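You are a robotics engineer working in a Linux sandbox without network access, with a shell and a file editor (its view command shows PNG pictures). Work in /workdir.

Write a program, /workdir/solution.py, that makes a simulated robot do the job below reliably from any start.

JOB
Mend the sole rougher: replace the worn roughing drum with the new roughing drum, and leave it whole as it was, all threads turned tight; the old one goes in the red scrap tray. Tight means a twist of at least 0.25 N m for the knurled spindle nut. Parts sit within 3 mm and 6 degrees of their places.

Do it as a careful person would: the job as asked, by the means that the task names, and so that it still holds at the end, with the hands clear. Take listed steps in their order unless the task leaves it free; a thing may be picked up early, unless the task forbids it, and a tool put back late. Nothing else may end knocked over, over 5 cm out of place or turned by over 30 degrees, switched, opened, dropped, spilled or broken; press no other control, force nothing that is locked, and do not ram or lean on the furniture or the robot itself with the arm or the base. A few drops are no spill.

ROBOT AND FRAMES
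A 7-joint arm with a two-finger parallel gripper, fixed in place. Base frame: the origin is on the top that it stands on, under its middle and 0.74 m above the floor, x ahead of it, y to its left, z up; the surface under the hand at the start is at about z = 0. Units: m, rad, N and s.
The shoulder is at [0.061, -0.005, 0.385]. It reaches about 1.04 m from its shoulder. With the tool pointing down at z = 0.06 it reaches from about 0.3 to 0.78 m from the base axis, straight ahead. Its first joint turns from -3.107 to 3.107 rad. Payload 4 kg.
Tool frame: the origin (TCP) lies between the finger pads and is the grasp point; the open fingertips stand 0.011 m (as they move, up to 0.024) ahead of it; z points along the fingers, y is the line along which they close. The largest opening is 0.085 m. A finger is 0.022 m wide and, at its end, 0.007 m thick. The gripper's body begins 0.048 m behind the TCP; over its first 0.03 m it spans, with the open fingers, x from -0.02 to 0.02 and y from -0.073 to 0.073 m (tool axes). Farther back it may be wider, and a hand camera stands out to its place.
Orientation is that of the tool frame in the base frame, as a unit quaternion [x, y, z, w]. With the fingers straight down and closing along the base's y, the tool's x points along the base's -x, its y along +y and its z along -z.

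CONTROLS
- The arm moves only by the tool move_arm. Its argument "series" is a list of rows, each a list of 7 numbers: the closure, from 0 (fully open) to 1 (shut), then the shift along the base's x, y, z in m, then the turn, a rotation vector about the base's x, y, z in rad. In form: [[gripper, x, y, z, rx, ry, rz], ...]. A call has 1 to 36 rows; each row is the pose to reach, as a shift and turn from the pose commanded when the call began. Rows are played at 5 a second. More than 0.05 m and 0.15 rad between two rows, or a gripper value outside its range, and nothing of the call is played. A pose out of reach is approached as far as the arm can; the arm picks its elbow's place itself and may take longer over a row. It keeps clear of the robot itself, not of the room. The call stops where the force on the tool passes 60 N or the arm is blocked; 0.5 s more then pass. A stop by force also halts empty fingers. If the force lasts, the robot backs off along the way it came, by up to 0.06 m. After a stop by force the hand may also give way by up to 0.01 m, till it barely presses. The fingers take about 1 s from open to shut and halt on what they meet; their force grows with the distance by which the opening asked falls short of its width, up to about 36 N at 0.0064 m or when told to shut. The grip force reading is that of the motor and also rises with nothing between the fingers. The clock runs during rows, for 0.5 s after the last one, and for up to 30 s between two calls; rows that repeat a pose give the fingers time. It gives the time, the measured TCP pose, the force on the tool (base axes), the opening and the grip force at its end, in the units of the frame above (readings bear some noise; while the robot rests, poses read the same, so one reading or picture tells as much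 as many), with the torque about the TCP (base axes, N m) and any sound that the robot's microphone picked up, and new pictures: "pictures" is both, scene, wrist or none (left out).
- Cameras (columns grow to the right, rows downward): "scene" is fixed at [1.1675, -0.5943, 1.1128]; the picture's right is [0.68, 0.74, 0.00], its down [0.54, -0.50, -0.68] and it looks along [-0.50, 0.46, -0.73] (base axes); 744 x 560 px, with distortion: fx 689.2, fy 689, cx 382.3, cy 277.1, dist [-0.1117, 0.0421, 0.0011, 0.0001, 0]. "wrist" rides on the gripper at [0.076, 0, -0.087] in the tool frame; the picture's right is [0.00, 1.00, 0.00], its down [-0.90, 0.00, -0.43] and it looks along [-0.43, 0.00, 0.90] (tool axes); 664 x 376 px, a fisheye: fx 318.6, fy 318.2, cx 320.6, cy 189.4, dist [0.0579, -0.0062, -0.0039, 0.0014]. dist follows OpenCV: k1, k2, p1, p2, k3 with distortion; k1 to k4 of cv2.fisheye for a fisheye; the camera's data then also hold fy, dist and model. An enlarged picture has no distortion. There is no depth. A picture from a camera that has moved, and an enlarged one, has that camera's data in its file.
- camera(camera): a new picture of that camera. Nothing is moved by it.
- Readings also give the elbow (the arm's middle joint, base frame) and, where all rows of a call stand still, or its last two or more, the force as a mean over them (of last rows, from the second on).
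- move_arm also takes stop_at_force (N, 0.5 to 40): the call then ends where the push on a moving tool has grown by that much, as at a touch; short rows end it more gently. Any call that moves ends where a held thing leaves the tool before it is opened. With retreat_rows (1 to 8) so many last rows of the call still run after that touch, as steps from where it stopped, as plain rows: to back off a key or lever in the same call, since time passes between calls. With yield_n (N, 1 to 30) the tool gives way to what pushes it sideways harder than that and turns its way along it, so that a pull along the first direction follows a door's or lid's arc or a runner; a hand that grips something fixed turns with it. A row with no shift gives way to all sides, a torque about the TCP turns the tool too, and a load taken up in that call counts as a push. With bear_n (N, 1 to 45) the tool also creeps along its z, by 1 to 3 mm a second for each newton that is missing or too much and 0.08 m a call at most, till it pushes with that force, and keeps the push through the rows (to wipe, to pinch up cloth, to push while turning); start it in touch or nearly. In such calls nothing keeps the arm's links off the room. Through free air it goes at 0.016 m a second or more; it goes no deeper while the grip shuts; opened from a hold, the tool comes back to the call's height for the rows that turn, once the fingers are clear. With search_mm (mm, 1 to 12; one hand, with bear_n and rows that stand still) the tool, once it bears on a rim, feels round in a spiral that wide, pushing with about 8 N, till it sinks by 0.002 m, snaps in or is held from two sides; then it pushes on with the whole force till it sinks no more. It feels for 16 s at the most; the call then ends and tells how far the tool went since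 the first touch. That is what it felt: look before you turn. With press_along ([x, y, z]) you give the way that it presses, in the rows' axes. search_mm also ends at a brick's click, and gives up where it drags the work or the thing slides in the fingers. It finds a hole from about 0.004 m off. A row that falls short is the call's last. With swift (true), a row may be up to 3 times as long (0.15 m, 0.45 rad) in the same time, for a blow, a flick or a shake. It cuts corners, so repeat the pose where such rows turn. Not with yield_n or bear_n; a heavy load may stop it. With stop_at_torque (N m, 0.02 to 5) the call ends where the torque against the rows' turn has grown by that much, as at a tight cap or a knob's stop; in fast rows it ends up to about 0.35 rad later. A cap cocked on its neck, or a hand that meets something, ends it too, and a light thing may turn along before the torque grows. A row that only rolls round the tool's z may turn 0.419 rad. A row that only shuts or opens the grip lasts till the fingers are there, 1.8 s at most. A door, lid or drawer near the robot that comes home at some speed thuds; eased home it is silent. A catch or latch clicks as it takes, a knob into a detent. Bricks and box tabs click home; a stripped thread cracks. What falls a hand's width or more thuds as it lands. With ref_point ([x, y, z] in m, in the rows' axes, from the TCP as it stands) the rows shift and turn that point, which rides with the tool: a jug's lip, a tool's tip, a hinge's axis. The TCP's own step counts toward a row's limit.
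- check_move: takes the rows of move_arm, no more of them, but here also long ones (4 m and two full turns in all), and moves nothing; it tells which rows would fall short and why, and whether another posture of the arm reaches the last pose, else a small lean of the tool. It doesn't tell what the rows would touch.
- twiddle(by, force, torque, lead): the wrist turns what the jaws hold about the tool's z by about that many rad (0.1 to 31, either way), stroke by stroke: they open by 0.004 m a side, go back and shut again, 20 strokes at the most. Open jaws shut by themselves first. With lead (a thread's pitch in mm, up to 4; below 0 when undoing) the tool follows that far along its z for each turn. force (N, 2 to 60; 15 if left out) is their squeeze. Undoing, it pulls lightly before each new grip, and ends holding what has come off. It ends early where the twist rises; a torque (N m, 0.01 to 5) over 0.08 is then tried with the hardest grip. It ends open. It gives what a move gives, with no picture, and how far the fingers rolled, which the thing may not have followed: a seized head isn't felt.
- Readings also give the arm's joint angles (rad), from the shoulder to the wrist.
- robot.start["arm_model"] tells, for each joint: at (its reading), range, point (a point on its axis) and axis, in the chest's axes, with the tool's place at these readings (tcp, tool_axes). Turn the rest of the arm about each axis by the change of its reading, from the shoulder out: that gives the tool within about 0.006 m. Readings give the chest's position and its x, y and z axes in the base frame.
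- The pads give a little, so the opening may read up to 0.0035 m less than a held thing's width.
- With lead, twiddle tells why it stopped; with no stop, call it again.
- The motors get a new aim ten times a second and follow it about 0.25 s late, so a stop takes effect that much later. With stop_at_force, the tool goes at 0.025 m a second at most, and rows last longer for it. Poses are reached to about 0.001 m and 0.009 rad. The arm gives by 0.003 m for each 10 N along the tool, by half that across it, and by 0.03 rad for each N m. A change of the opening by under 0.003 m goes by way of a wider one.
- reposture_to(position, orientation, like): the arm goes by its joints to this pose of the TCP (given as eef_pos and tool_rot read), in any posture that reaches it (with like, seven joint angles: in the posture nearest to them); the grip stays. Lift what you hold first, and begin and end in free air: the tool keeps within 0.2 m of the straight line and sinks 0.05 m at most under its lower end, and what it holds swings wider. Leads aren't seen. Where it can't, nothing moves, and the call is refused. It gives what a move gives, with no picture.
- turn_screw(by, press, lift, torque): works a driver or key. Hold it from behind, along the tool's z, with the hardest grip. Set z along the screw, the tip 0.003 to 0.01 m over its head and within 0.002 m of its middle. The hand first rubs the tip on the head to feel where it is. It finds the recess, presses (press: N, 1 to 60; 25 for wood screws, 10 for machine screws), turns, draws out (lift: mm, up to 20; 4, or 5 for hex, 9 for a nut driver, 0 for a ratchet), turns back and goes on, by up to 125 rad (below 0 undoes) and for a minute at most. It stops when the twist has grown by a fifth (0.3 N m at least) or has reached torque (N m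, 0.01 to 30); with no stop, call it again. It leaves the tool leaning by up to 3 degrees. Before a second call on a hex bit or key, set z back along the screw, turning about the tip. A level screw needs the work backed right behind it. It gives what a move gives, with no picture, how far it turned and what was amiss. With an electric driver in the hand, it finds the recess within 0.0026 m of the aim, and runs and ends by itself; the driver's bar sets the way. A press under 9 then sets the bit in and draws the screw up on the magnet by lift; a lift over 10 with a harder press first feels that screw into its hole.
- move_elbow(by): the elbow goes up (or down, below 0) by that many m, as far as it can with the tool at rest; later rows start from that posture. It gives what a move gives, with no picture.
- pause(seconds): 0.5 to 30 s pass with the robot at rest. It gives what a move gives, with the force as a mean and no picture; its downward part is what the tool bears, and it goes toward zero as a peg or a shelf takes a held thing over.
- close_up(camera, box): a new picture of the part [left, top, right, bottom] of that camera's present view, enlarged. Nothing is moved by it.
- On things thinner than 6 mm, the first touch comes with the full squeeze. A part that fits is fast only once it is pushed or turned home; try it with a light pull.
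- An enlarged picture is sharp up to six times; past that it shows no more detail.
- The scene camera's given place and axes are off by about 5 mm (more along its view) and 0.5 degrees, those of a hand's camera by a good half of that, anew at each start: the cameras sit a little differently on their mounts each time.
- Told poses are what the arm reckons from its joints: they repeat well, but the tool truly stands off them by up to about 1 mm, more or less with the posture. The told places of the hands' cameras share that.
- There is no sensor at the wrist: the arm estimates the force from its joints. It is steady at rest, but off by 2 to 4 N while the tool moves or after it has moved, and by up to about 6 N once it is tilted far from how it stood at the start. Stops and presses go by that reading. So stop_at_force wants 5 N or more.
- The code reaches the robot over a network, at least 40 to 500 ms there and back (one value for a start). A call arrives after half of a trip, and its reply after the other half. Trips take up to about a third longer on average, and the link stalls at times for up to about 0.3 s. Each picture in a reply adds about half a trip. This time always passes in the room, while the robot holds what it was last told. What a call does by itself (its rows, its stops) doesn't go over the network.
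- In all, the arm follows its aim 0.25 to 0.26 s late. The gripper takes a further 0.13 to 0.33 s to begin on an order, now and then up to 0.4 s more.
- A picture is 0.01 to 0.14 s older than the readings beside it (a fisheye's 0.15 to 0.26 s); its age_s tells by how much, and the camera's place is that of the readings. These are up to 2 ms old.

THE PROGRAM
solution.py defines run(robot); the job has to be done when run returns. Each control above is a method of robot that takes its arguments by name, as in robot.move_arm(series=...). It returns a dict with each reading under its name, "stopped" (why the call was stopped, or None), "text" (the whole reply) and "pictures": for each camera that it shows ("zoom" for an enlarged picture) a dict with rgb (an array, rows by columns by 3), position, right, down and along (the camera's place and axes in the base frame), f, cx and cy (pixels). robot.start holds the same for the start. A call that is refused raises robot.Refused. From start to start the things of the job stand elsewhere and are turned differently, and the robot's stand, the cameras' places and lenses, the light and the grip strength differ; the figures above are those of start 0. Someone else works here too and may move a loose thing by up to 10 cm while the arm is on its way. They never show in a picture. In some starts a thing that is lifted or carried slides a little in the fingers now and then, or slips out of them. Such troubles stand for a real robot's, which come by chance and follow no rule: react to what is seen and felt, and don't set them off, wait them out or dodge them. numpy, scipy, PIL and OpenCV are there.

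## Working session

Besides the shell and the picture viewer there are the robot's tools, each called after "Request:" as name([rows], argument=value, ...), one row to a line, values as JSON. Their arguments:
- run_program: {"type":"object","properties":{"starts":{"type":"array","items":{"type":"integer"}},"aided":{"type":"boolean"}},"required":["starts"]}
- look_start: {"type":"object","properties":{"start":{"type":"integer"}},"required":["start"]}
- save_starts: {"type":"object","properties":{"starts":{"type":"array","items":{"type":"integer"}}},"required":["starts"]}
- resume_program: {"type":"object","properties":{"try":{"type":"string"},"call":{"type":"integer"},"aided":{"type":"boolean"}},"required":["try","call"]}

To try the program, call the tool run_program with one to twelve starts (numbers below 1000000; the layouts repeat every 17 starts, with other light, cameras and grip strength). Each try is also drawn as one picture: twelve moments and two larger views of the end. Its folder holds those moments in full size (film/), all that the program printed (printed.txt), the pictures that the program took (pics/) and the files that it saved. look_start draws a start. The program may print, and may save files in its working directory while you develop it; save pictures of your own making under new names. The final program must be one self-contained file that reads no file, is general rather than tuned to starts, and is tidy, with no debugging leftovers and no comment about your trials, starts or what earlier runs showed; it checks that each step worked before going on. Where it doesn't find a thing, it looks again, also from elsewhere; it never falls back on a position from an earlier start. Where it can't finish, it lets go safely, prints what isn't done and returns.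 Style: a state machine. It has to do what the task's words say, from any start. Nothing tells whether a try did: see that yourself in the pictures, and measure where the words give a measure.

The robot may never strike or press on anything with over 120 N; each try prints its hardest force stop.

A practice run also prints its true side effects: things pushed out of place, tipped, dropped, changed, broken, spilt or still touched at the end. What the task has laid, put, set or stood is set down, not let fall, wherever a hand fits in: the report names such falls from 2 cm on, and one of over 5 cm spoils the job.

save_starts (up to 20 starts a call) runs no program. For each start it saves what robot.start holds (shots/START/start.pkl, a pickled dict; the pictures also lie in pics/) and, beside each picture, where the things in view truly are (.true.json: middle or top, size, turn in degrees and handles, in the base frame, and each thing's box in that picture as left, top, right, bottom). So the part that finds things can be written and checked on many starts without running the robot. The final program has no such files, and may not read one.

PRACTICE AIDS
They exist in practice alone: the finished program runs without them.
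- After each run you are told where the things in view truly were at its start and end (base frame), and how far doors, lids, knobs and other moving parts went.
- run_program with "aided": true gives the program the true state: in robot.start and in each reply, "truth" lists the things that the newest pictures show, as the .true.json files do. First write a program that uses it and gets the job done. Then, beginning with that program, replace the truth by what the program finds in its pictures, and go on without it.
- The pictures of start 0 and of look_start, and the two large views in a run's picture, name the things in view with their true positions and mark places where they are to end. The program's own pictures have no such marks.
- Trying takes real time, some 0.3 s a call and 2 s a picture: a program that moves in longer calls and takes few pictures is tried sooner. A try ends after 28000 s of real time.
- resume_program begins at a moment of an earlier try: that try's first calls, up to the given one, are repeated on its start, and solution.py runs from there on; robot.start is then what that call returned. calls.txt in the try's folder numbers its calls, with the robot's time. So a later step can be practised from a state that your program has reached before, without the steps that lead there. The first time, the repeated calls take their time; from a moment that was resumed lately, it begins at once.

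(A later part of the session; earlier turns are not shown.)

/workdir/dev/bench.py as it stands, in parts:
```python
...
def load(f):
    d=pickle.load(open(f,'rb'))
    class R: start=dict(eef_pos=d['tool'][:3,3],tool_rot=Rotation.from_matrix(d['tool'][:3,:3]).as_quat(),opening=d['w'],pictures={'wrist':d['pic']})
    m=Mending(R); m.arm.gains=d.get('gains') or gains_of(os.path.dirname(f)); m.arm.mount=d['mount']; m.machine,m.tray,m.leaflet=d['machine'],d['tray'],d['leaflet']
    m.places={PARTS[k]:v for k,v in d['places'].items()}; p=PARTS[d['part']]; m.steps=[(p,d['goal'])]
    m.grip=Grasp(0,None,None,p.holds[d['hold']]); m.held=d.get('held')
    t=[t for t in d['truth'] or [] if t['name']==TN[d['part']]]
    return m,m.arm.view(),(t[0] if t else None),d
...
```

```bash
cd /workdir && for s in 616 619 621; do echo == $s; ls runs/051_start$s; ls runs/051_start$s/pics | grep png | tail -24 | tr '\n' ' '; echo; tail -62 runs/051_start$s/calls.txt | awk '{printf "%s:%s:%s ", $1,$2,$4}'; echo; done
```

```text
== 616
calls.txt
film
film.png
pics
printed.txt
solution.py
181_wrist.png 189_wrist.png 194_wrist.png 197_wrist.png 199_wrist.png 207_wrist.png 212_wrist.png 215_wrist.png 217_wrist.png 225_wrist.png 238_wrist.png 243_wrist.png 245_wrist.png 254_wrist.png 257_scene.png 257_wrist.png 259_wrist.png 261_wrist.png 263_wrist.png 266_wrist.png 268_wrist.png 276_wrist.png 282_wrist.png 287_wrist.png 
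193:633.6:move_arm 194:635.9:move_arm 195:637.3:move_arm 196:638.8:move_arm 197:641.1:move_arm 198:658.5:move_arm 199:727.2:twiddle 200:791.3:twiddle 201:849.1:twiddle 202:869.0:twiddle 203:871.0:move_arm 204:872.9:move_arm 205:874.3:move_arm 206:877.6:move_arm 207:880.6:move_arm 208:883.6:move_arm 209:884.8:move_arm 210:886.2:move_arm 211:888.2:move_arm 212:889.6:move_arm 213:891.2:move_arm 214:893.5:move_arm 215:895.7:move_arm 216:898.1:move_arm 217:900.1:move_arm 218:901.9:move_arm 219:905.7:move_arm 220:907.0:move_arm 221:910.4:move_arm 222:913.4:move_arm 223:914.8:move_arm 224:932.0:move_arm 225:933.5:move_arm 226:937.1:move_arm 227:938.6:move_arm 228:942.2:move_arm 229:943.6:move_arm 230:952.3:move_arm 231:953.4:move_arm 232:954.8:move_arm 233:956.8:move_arm 234:958.3:move_arm 235:960.0:move_arm 236:962.2:move_arm 237:964.4:move_arm 238:966.2:move_arm 239:969.0:move_arm 240:971.4:move_arm 241:972.8:move_arm 242:974.4:move_arm 243:979.4:move_arm 244:982.0:move_arm 245:984.4:move_arm 246:986.8:move_arm 247:988.2:move_arm 248:989.8:move_arm 249:992.5:move_arm 250:994.5:move_arm 251:996.6:move_arm 252:998.0:move_arm 253:1000.2:move_arm 254:1002.2:move_arm 
== 619
calls.txt
film
film.png
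pics
printed.txt
solution.py
191_wrist.png 199_wrist.png 204_wrist.png 207_wrist.png 209_wrist.png 217_wrist.png 222_wrist.png 225_wrist.png 227_wrist.png 234_wrist.png 248_wrist.png 253_wrist.png 255_wrist.png 265_wrist.png 268_scene.png 268_wrist.png 270_wrist.png 272_wrist.png 275_wrist.png 279_wrist.png 281_wrist.png 289_wrist.png 295_wrist.png 300_wrist.png 
209:576.9:move_arm 210:578.8:move_arm 211:596.1:move_arm 212:663.4:twiddle 213:726.8:twiddle 214:785.5:twiddle 215:804.5:twiddle 216:805.9:move_arm 217:807.5:move_arm 218:808.5:move_arm 219:811.6:move_arm 220:814.2:move_arm 221:817.0:move_arm 222:817.8:move_arm 223:818.8:move_arm 224:820.4:move_arm 225:821.4:move_arm 226:822.5:move_arm 227:824.6:move_arm 228:826.4:move_arm 229:828.6:move_arm 230:830.3:move_arm 231:831.7:move_arm 232:833.7:move_arm 233:835.7:move_arm 234:836.8:move_arm 235:839.7:move_arm 236:842.3:move_arm 237:843.4:move_arm 238:860.6:move_arm 239:861.6:move_arm 240:864.7:move_arm 241:865.8:move_arm 242:868.9:move_arm 243:870.7:move_elbow 244:871.8:move_arm 245:878.5:move_arm 246:880.5:move_arm 247:881.3:move_arm 248:882.4:move_arm 249:883.9:move_arm 250:884.9:move_arm 251:886.1:move_arm 252:887.9:move_arm 253:890.2:move_arm 254:891.6:move_arm 255:894.2:move_arm 256:896.4:move_arm 257:897.4:move_arm 258:898.5:move_arm 259:903.2:move_arm 260:905.6:move_arm 261:908.4:move_arm 262:911.0:move_arm 263:912.0:move_arm 264:913.1:move_arm 265:915.5:move_arm 266:917.5:move_arm 267:919.1:move_arm 268:920.1:move_arm 269:921.9:move_arm 270:923.5:move_arm 
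== 621
calls.txt
film
film.png
pics
printed.txt
solution.py
189_wrist.png 196_wrist.png 201_wrist.png 204_wrist.png 207_wrist.png 213_wrist.png 226_wrist.png 233_wrist.png 235_wrist.png 244_wrist.png 247_scene.png 247_wrist.png 249_wrist.png 251_wrist.png 253_wrist.png 256_wrist.png 259_wrist.png 269_wrist.png 274_wrist.png 278_wrist.png 280_wrist.png 287_wrist.png 293_wrist.png 298_wrist.png 
208:751.9:move_arm 209:754.2:move_arm 210:755.5:move_arm 211:759.1:move_arm 212:760.8:move_arm 213:762.2:move_arm 214:763.9:move_arm 215:764.8:move_arm 216:767.7:move_arm 217:770.2:move_arm 218:771.2:move_arm 219:790.2:move_arm 220:791.2:move_arm 221:794.2:move_arm 222:795.2:move_arm 223:798.2:move_arm 224:799.2:move_arm 225:810.0:move_arm 226:810.7:move_arm 227:811.7:move_arm 228:813.0:move_arm 229:814.0:move_arm 230:815.0:move_arm 231:816.7:move_arm 232:818.5:move_arm 233:819.9:move_arm 234:823.0:move_arm 235:825.8:move_arm 236:827.1:move_elbow 237:829.9:move_arm 238:830.9:move_elbow 239:831.9:move_arm 240:833.0:move_arm 241:834.7:move_arm 242:836.3:move_arm 243:837.8:move_arm 244:838.8:move_arm 245:841.5:move_arm 246:843.6:move_arm 247:844.4:move_arm 248:845.4:move_arm 249:846.8:move_arm 250:847.8:move_arm 251:848.9:move_arm 252:850.8:move_arm 253:852.4:move_arm 254:853.8:move_arm 255:856.9:move_arm 256:857.9:move_arm 257:858.8:move_arm 258:863.4:move_arm 259:865.8:move_arm 260:867.7:move_arm 261:869.7:move_arm 262:870.6:move_arm 263:871.6:move_arm 264:873.9:move_arm 265:875.5:move_arm 266:877.0:move_arm 267:878.0:move_arm 268:879.7:move_arm 269:881.2:move_arm 
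```

View /workdir/runs/051_start621/film.png

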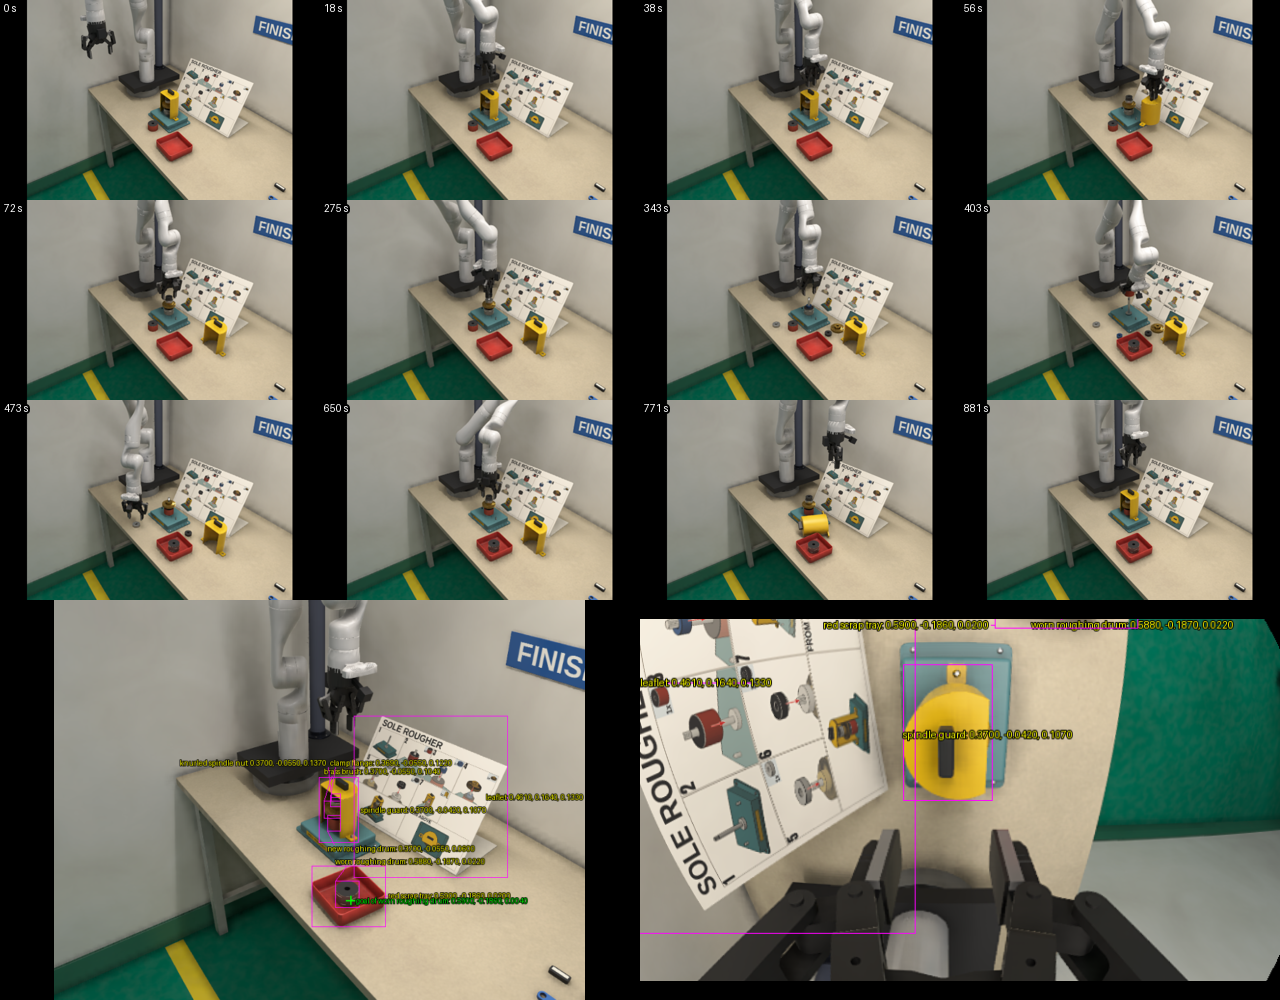

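```bash
cd /workdir && cat dev/d_arm.py
```

```text
# ---------------------------------------------------------------- the arm

SHOULDER = np.array([0.06, 0.0, 0.385])
UPPER_ARM, FOREARM, HAND = 0.4208, 0.3144, 0.3095
LEAST_BEND, MOST_BEND = 0.35, 2.5  # of the elbow, which may turn over when it is straighter
WIDEST = 0.085
HALF_TURN = frame(turn=(0, 0, np.pi))


class Setback(Exception):
    """A move or a look did not come out as planned."""


class Hindered(Setback):
    """The arm cannot get to a pose."""


class Dropped(Setback):
    """The held part has left the fingers."""


def azimuth(position):
    return np.arctan2(position[1] - SHOULDER[1], position[0] - SHOULDER[0])


def forearm_axes(joints):
    return frame(turn=(0, 0, joints[0])) @ frame(turn=(0, joints[1] + joints[3], 0))


def joints_for(tool):
    """The posture with the elbow straight above the line from shoulder to wrist."""
    wrist = tool[:3, 3] - HAND * tool[:3, 2] - SHOULDER
    bend = np.arccos(np.clip((wrist @ wrist - UPPER_ARM ** 2 - FOREARM ** 2) / (2 * UPPER_ARM * FOREARM), -1, 1))
    pitch = (np.arctan2(np.hypot(*wrist[:2]), wrist[2])
             - np.arctan2(FOREARM * np.sin(bend), UPPER_ARM + FOREARM * np.cos(bend)))
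    joints = np.array([np.arctan2(wrist[1], wrist[0]), pitch, 0, bend, 0, 0, 0])
    hand = (inverse(forearm_axes(joints)) @ tool @ HALF_TURN)[:3, :3]
    sign = 1 if hand[0, 2] >= 0 else -1
    joints[4:] = (-np.arctan2(sign * hand[1, 2], sign * hand[0, 2]), sign * np.arccos(np.clip(hand[2, 2], -1, 1)),
                  -np.arctan2(sign * hand[2, 1], -sign * hand[2, 0]))
    return joints


def tool_at(joints):
    elbow = frame(SHOULDER, (0, 0, joints[0])) @ frame(turn=(0, joints[1], 0)) @ frame(UPPER_ARM * UP)
    wrist = frame(elbow[:3, 3]) @ forearm_axes(joints) @ frame(FOREARM * UP, -joints[4] * UP)
    return wrist @ frame(turn=(0, joints[5], 0)) @ frame(HAND * UP, -joints[6] * UP) @ HALF_TURN


def slack(joints):
    """How far the posture keeps from the ends of the joints' travel, and from a forearm folded back under the elbow."""
    return min(2.9 - abs(joints[0]), joints[3] - LEAST_BEND, MOST_BEND - joints[3], 3.6 - joints[1] - joints[3],
               1.98 - abs(joints[5]), 2.7 - abs(joints[6]))


def strain(tool):
    """What a pose costs the arm: a rolled, straight or overbent wrist, and joints near their ends."""
    joints = joints_for(tool)
    if slack(joints) < 0:
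        return np.inf
    straight = max(0.0, 0.3 - joints[5])
    return (0.15 + straight) * abs(joints[6]) + 2 * straight + 5 * max(0.0, 0.2 - slack(joints))


def hand_spheres(opening):
    """Spheres (x, y, z, radius) in the tool frame that cover fingers, palm, cameras and wrist."""
    tip, half = fingertip(opening), opening / 2
    side = [(x, half + 0.004, tip - back, 0.0045) for x in (-0.007, 0.007) for back in (0.004, 0.014, 0.024, 0.034)]
    side += [(0, half + 0.008, tip - 0.025, 0.009), (0, half + 0.013, tip - 0.045, 0.014),
             (0, half / 2 + 0.032, -0.045, 0.015), (0, 0.053, -0.068, 0.021), (0, 0.025, -0.068, 0.021),
             (0.055, 0.03, -0.155, 0.025), (-0.046, 0.008, -0.105, 0.018), (-0.046, 0.008, -0.125, 0.018)]
    wrist = [(0, 0, -back, 0.045) for back in np.arange(0.12, 0.33, 0.04)]
    return np.vstack([side, np.multiply(side, (1, -1, 1, 1)), (0, 0, -0.068, 0.02), (0.083, 0, -0.107, 0.025), wrist])


def backed(tool, by):
    return tool @ frame(-by * UP)


def gaps(tools, spheres, bodies):
    """For each sphere, and three more along the forearm, the least gap to the bodies over all the tool poses."""
    def centres(tool):
        forearm = backed(tool, HAND)[:3, 3] - np.outer((0.07, 0.14, 0.21), forearm_axes(joints_for(tool))[:3, 2])
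        return np.vstack([apply(tool, spheres[:, :3]), forearm])

    return (distance_to(bodies, np.array(list(map(centres, tools)))) - np.r_[spheres[:, 3], [0.05] * 3]).min(0)


def clearing_lift(tool, spheres, bodies):
    """By how much the hand has to be raised from a pose to keep well clear of the bodies, or at least clear."""
    for margin, lift in itertools.product((0.02, 0), np.arange(0, 0.35, 0.01)):
        if gaps([raised(tool, lift)], spheres, bodies).min() > margin:
            return lift
    raise Hindered("there is no clear way")


def strides(start, end, stride=0.04):
    return max(np.linalg.norm(end[:3, 3] - start[:3, 3]) / stride, np.linalg.norm(turn_between(start, end)) / 0.135)


def steps_between(start, end, stride=0.04):
    count = max(1, int(np.ceil(strides(start, end, stride))))
    return [blend(start, end, k / count) for k in range(1, count + 1)]


def steps_through(poses, stride=0.018):
    legs = [leg for leg in itertools.pairwise(poses) if strides(*leg) > 0.001]
    return [pose for leg in legs for pose in steps_between(*leg, stride)]


class Arm:
    """Moves the tool to absolute poses, and notices when it falls short or loses what it holds."""

    def __init__(self, robot):
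        self.robot, self.reading = robot, robot.start
        self.aim, self.width, self.mount = self.tool, WIDEST, np.eye(4)
        self.held_width, self.gains = None, {"wrist": np.ones(3), "scene": np.ones(3)}

    @property
    def tool(self):
        return frame(self.reading["eef_pos"], Rotation.from_quat(self.reading["tool_rot"]).as_rotvec())

    def view(self, camera="wrist"):
        hand = (self.tool, self.reading["opening"], self.mount) if camera == "wrist" else ()
        return View(self.reading["pictures"][camera], self.gains[camera], *hand)

    def order(self, control, **arguments):
        """Calls a control of the robot; gives why it stopped."""
        self.reading = getattr(self.robot, control)(**arguments)
        stopped = self.reading["stopped"] or ""
        if self.held_width and ("left the tool" in stopped or self.reading["opening"] < self.held_width - 0.004):
            self.aim, self.held_width = self.tool, None
            raise Dropped("it has left the fingers")
        return stopped

    def rows(self, poses):
        return np.array([[1 - self.width / WIDEST, *(pose - self.aim)[:3, 3], *turn_between(self.aim, pose)]
                         for pose in poses]).tolist()

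    def play(self, poses, **options):
        """Goes through the poses; tells whether a touch that was asked for ended the move."""
        while poses:
            batch, poses = poses[:20], poses[20:]
            stopped = self.order("move_arm", series=self.rows(batch), **options)
            if "as much as was asked" in stopped:
                way = (batch[-1] - self.aim)[:3, 3]
                self.aim = blend(self.aim, batch[-1], (self.tool - self.aim)[:3, 3] @ way / (way @ way))
                return True
            if "left the tool" in stopped:  # it was being let go, so the rest of the way still holds
                self.aim = self.tool
                poses = batch[np.argmin([strides(self.aim, pose) for pose in batch]):] + poses
            elif stopped or "out of reach" in self.reading["text"]:
                self.aim = self.tool
                raise Hindered(stopped or "a pose is out of reach")
            else:
                self.aim = blend(batch[-1], self.tool, 0 if "stop_at_force" in options else 0.3)
        return False

    def line(self, target, stride=0.03):
        self.play(steps_between(self.aim, target, stride))

    def press_to(self, target, force):
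        """Creeps towards the target till the tool stops twice at one place; tells whether it met anything."""
        last = None
        for _ in range(8):
            if not self.play(steps_between(self.aim, target, 0.005), stop_at_force=force):
                return np.linalg.norm((self.tool - target)[:3, 3]) > 0.006
            here = self.aim[:3, 3]
            if np.linalg.norm(target[:3, 3] - here) < 0.011 or last is not None and np.linalg.norm(here - last) < 0.001:
                break
            last = here
        return True

    def feel_down(self):
        """Bears on what stops the held part and feels round for the way on."""
        self.order("move_arm", series=self.rows([self.aim] * 3), bear_n=12, search_mm=5, press_along=[0, 0, -1])
        self.aim = self.tool

    def set_fingers(self, width):
        self.width, self.held_width = float(np.clip(width, 0, WIDEST)), None
        self.play([self.aim] * 3)

    def look(self, cameras="wrist"):
        self.play([self.aim] * 2, pictures=cameras)
        return self.view()

    def twiddle(self, **options):
        stopped = self.order("twiddle", **options)
        self.aim = self.tool
        return "" if "left the tool" in stopped else stopped

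    def rise(self, height):
        """Goes straight up to a height, or as far towards it as the arm can."""
        if self.aim[2, 3] < height:
            with contextlib.suppress(Hindered):
                self.line(raised(self.aim, height - self.aim[2, 3]), 0.02)

    def unwind(self, height, bodies):
        """Rises, draws away from the walls into free air and takes the plain posture there."""
        self.rise(height)
        places = np.column_stack([SHOULDER[:2] + circle(0.42, 50, -2.5, 2.5), np.full(50, height)])
        places = places[distance_to(bodies, places + 0.15 * UP) > 0.18]
        place = min(places, key=lambda place: np.linalg.norm(place - self.aim[:3, 3]), default=self.aim[:3, 3])
        with contextlib.suppress(Hindered):
            self.line(shifted(self.aim, place - self.aim[:3, 3]))
        home = hand_pose(place, azimuth(place))
        stopped = self.order("reposture_to", position=home[:3, 3].tolist(), like=joints_for(home).tolist(),
                             orientation=Rotation.from_matrix(home[:3, :3]).as_quat().tolist())
        self.aim = self.tool if stopped else home

    def route(self, target, spheres, bodies):
        """The way to the target by the joints, arched just so high that it keeps clear of the bodies."""
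        angles, start, end = self.reading["joint angles"], joints_for(self.aim), joints_for(target)
        start[6] += 2 * np.pi * round((angles[4] + angles[6] - start[4] - start[6]) / (2 * np.pi))
        knots = [tool_at(joints) for joints in np.linspace(start, end, 9)]
        count = int(sum(map(strides, knots, knots[1:])) / 0.85) + 2
        knots = [self.aim, *(tool_at(joints) for joints in np.linspace(start, end, count)[1:-1]), target]
        needs = np.array([clearing_lift(knot, spheres, bodies) for knot in knots])
        peak = max(knot[2, 3] + need for knot, need in zip(knots, needs))
        lifts = [min(needs[:k + 2].max(), needs[max(k - 1, 0):].max(), peak - knots[k][2, 3]) for k in range(count)]
        arch = list(map(raised, knots, lifts))
        bends = [joints_for(pose)[3] for pose, lift in zip(arch, lifts) if lift]
        if slack(end) < 0 or not all(LEAST_BEND < bend < MOST_BEND for bend in bends):
            raise Hindered("there is no way within reach")
        return steps_through([self.aim, *arch, target], 0.018 if self.held_width else 0.04)

    def follow(self, poses):
        """Goes along a way through free air. Rolling the hand swings the elbow out, so that is raised in between."""
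        for stretch in np.array_split(poses, len(poses) // 14 + 1):
            self.play(list(stretch))
            angles = self.reading["joint angles"]
            if angles[3] < 0:
                raise Hindered("the elbow has turned over")
            if abs(angles[2] * np.sin(angles[1])) > 0.45:
                self.order("move_elbow", by=0.3)

    def travel(self, target, bodies, load=np.zeros((0, 3))):
        """Takes the hand, with a load given as points in the tool frame, to a pose in free air."""
        spheres = np.vstack([hand_spheres(max(self.width, self.reading["opening"])),
                             np.column_stack([load, np.full(len(load), -0.006)])])
        height = 0.38 + load[:, 2].max(initial=0)
        angles = self.reading["joint angles"]
        if not self.held_width and (abs(angles[2]) > 1.2 or angles[3] < 0 or abs(angles[4]) > 1.9):
            self.unwind(height, bodies)
        try:
            self.follow(self.route(target, spheres, bodies))
        except Hindered:
            self.unwind(height, bodies)
            self.follow(self.route(target, spheres, bodies))
```

```bash
cd /workdir && cat > /tmp/sheet051.py <<'E'
from PIL import Image, ImageDraw
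import json
rows=[('616',['243_wrist','245_wrist','254_wrist','257_scene']),('619',['253_wrist','255_wrist','265_wrist','268_scene']),('621',['233_wrist','235_wrist','244_wrist','247_scene'])]
W,H=480,300
S=Image.new('RGB',(W*4,H*3))
for r,(s,ns) in enumerate(rows):
    for c,n in enumerate(ns):
        im=Image.open(f'runs/051_start{s}/pics/{n}.png').convert('RGB'); im.thumbnail((W,H))
        ImageDraw.Draw(im).text((4,4),s+' '+n,fill=(255,0,255))
        S.paste(im,(c*W,r*H))
        j=json.load(open(f'runs/051_start{s}/pics/{n}.json'))
        print(s,n,j.get('position'))
S.save('/tmp/sheet051.png')
E
timeout 60 python3 /tmp/sheet051.py
```

```text
616 243_wrist [0.7667, -0.1577, 0.3609]
616 245_wrist [0.7661, -0.1582, 0.2819]
616 254_wrist [0.7015, -0.2219, 0.4661]
616 257_scene [-0.1476, 0.69, 1.0658]
619 253_wrist [0.716, -0.194, 0.3613]
619 255_wrist [0.7153, -0.1932, 0.2814]
619 265_wrist [0.6416, -0.2817, 0.4659]
619 268_scene [1.2286, -0.6225, 0.9449]
621 233_wrist [0.7548, -0.0052, 0.3608]
621 235_wrist [0.7546, -0.0055, 0.2813]
621 244_wrist [0.5287, -0.0922, 0.4662]
621 247_scene [1.2727, -0.7217, 0.8139]
```

View /tmp/sheet051.png

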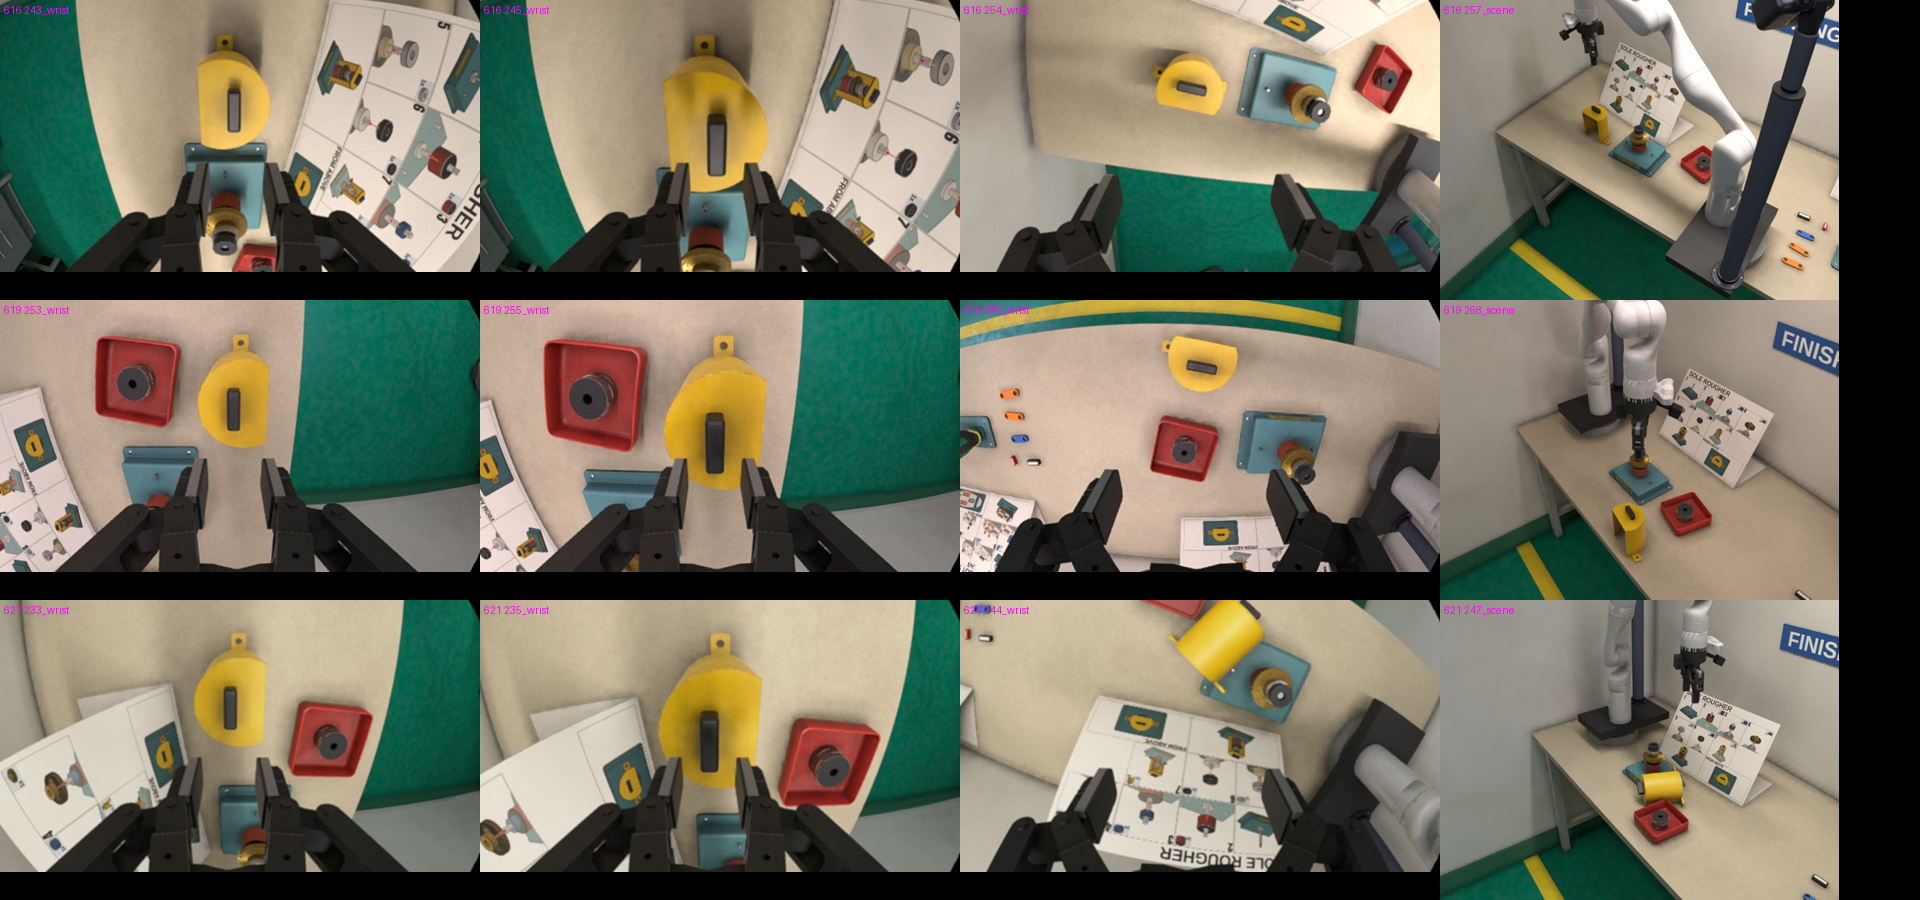

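```bash
cd /workdir && cmp solution.py runs/051_start623/solution.py && cmp solution.py runs/049_start600/solution.py && echo "same file as in both batches"; grep -nE "open\(|pickle|np\.load|imread|imwrite|truth|\.save\(|TODO|debug" solution.py; grep -nE "^(import|from) " solution.py; grep -ciE "trial|earlier run" solution.py; cat runs/049_start6*/printed.txt runs/051_start6*/printed.txt | sort | uniq -c
```

```text
same file as in both batches
6:import collections
7:import contextlib
8:import dataclasses
9:import enum
10:import itertools
12:import cv2
13:import numpy as np
14:from scipy.spatial.transform import Rotation
0
     24 The sole rougher is mended.
      1 carry (spindle nut): it has left the fingers
      1 lift (brass brush): it has left the fingers
      2 lift (spindle nut): it has left the fingers
      1 lift (worn drum): it has left the fingers
      1 lower (clamp flange): it has not come to rest in its place
      3 slide_on (guard): it has left the fingers
```

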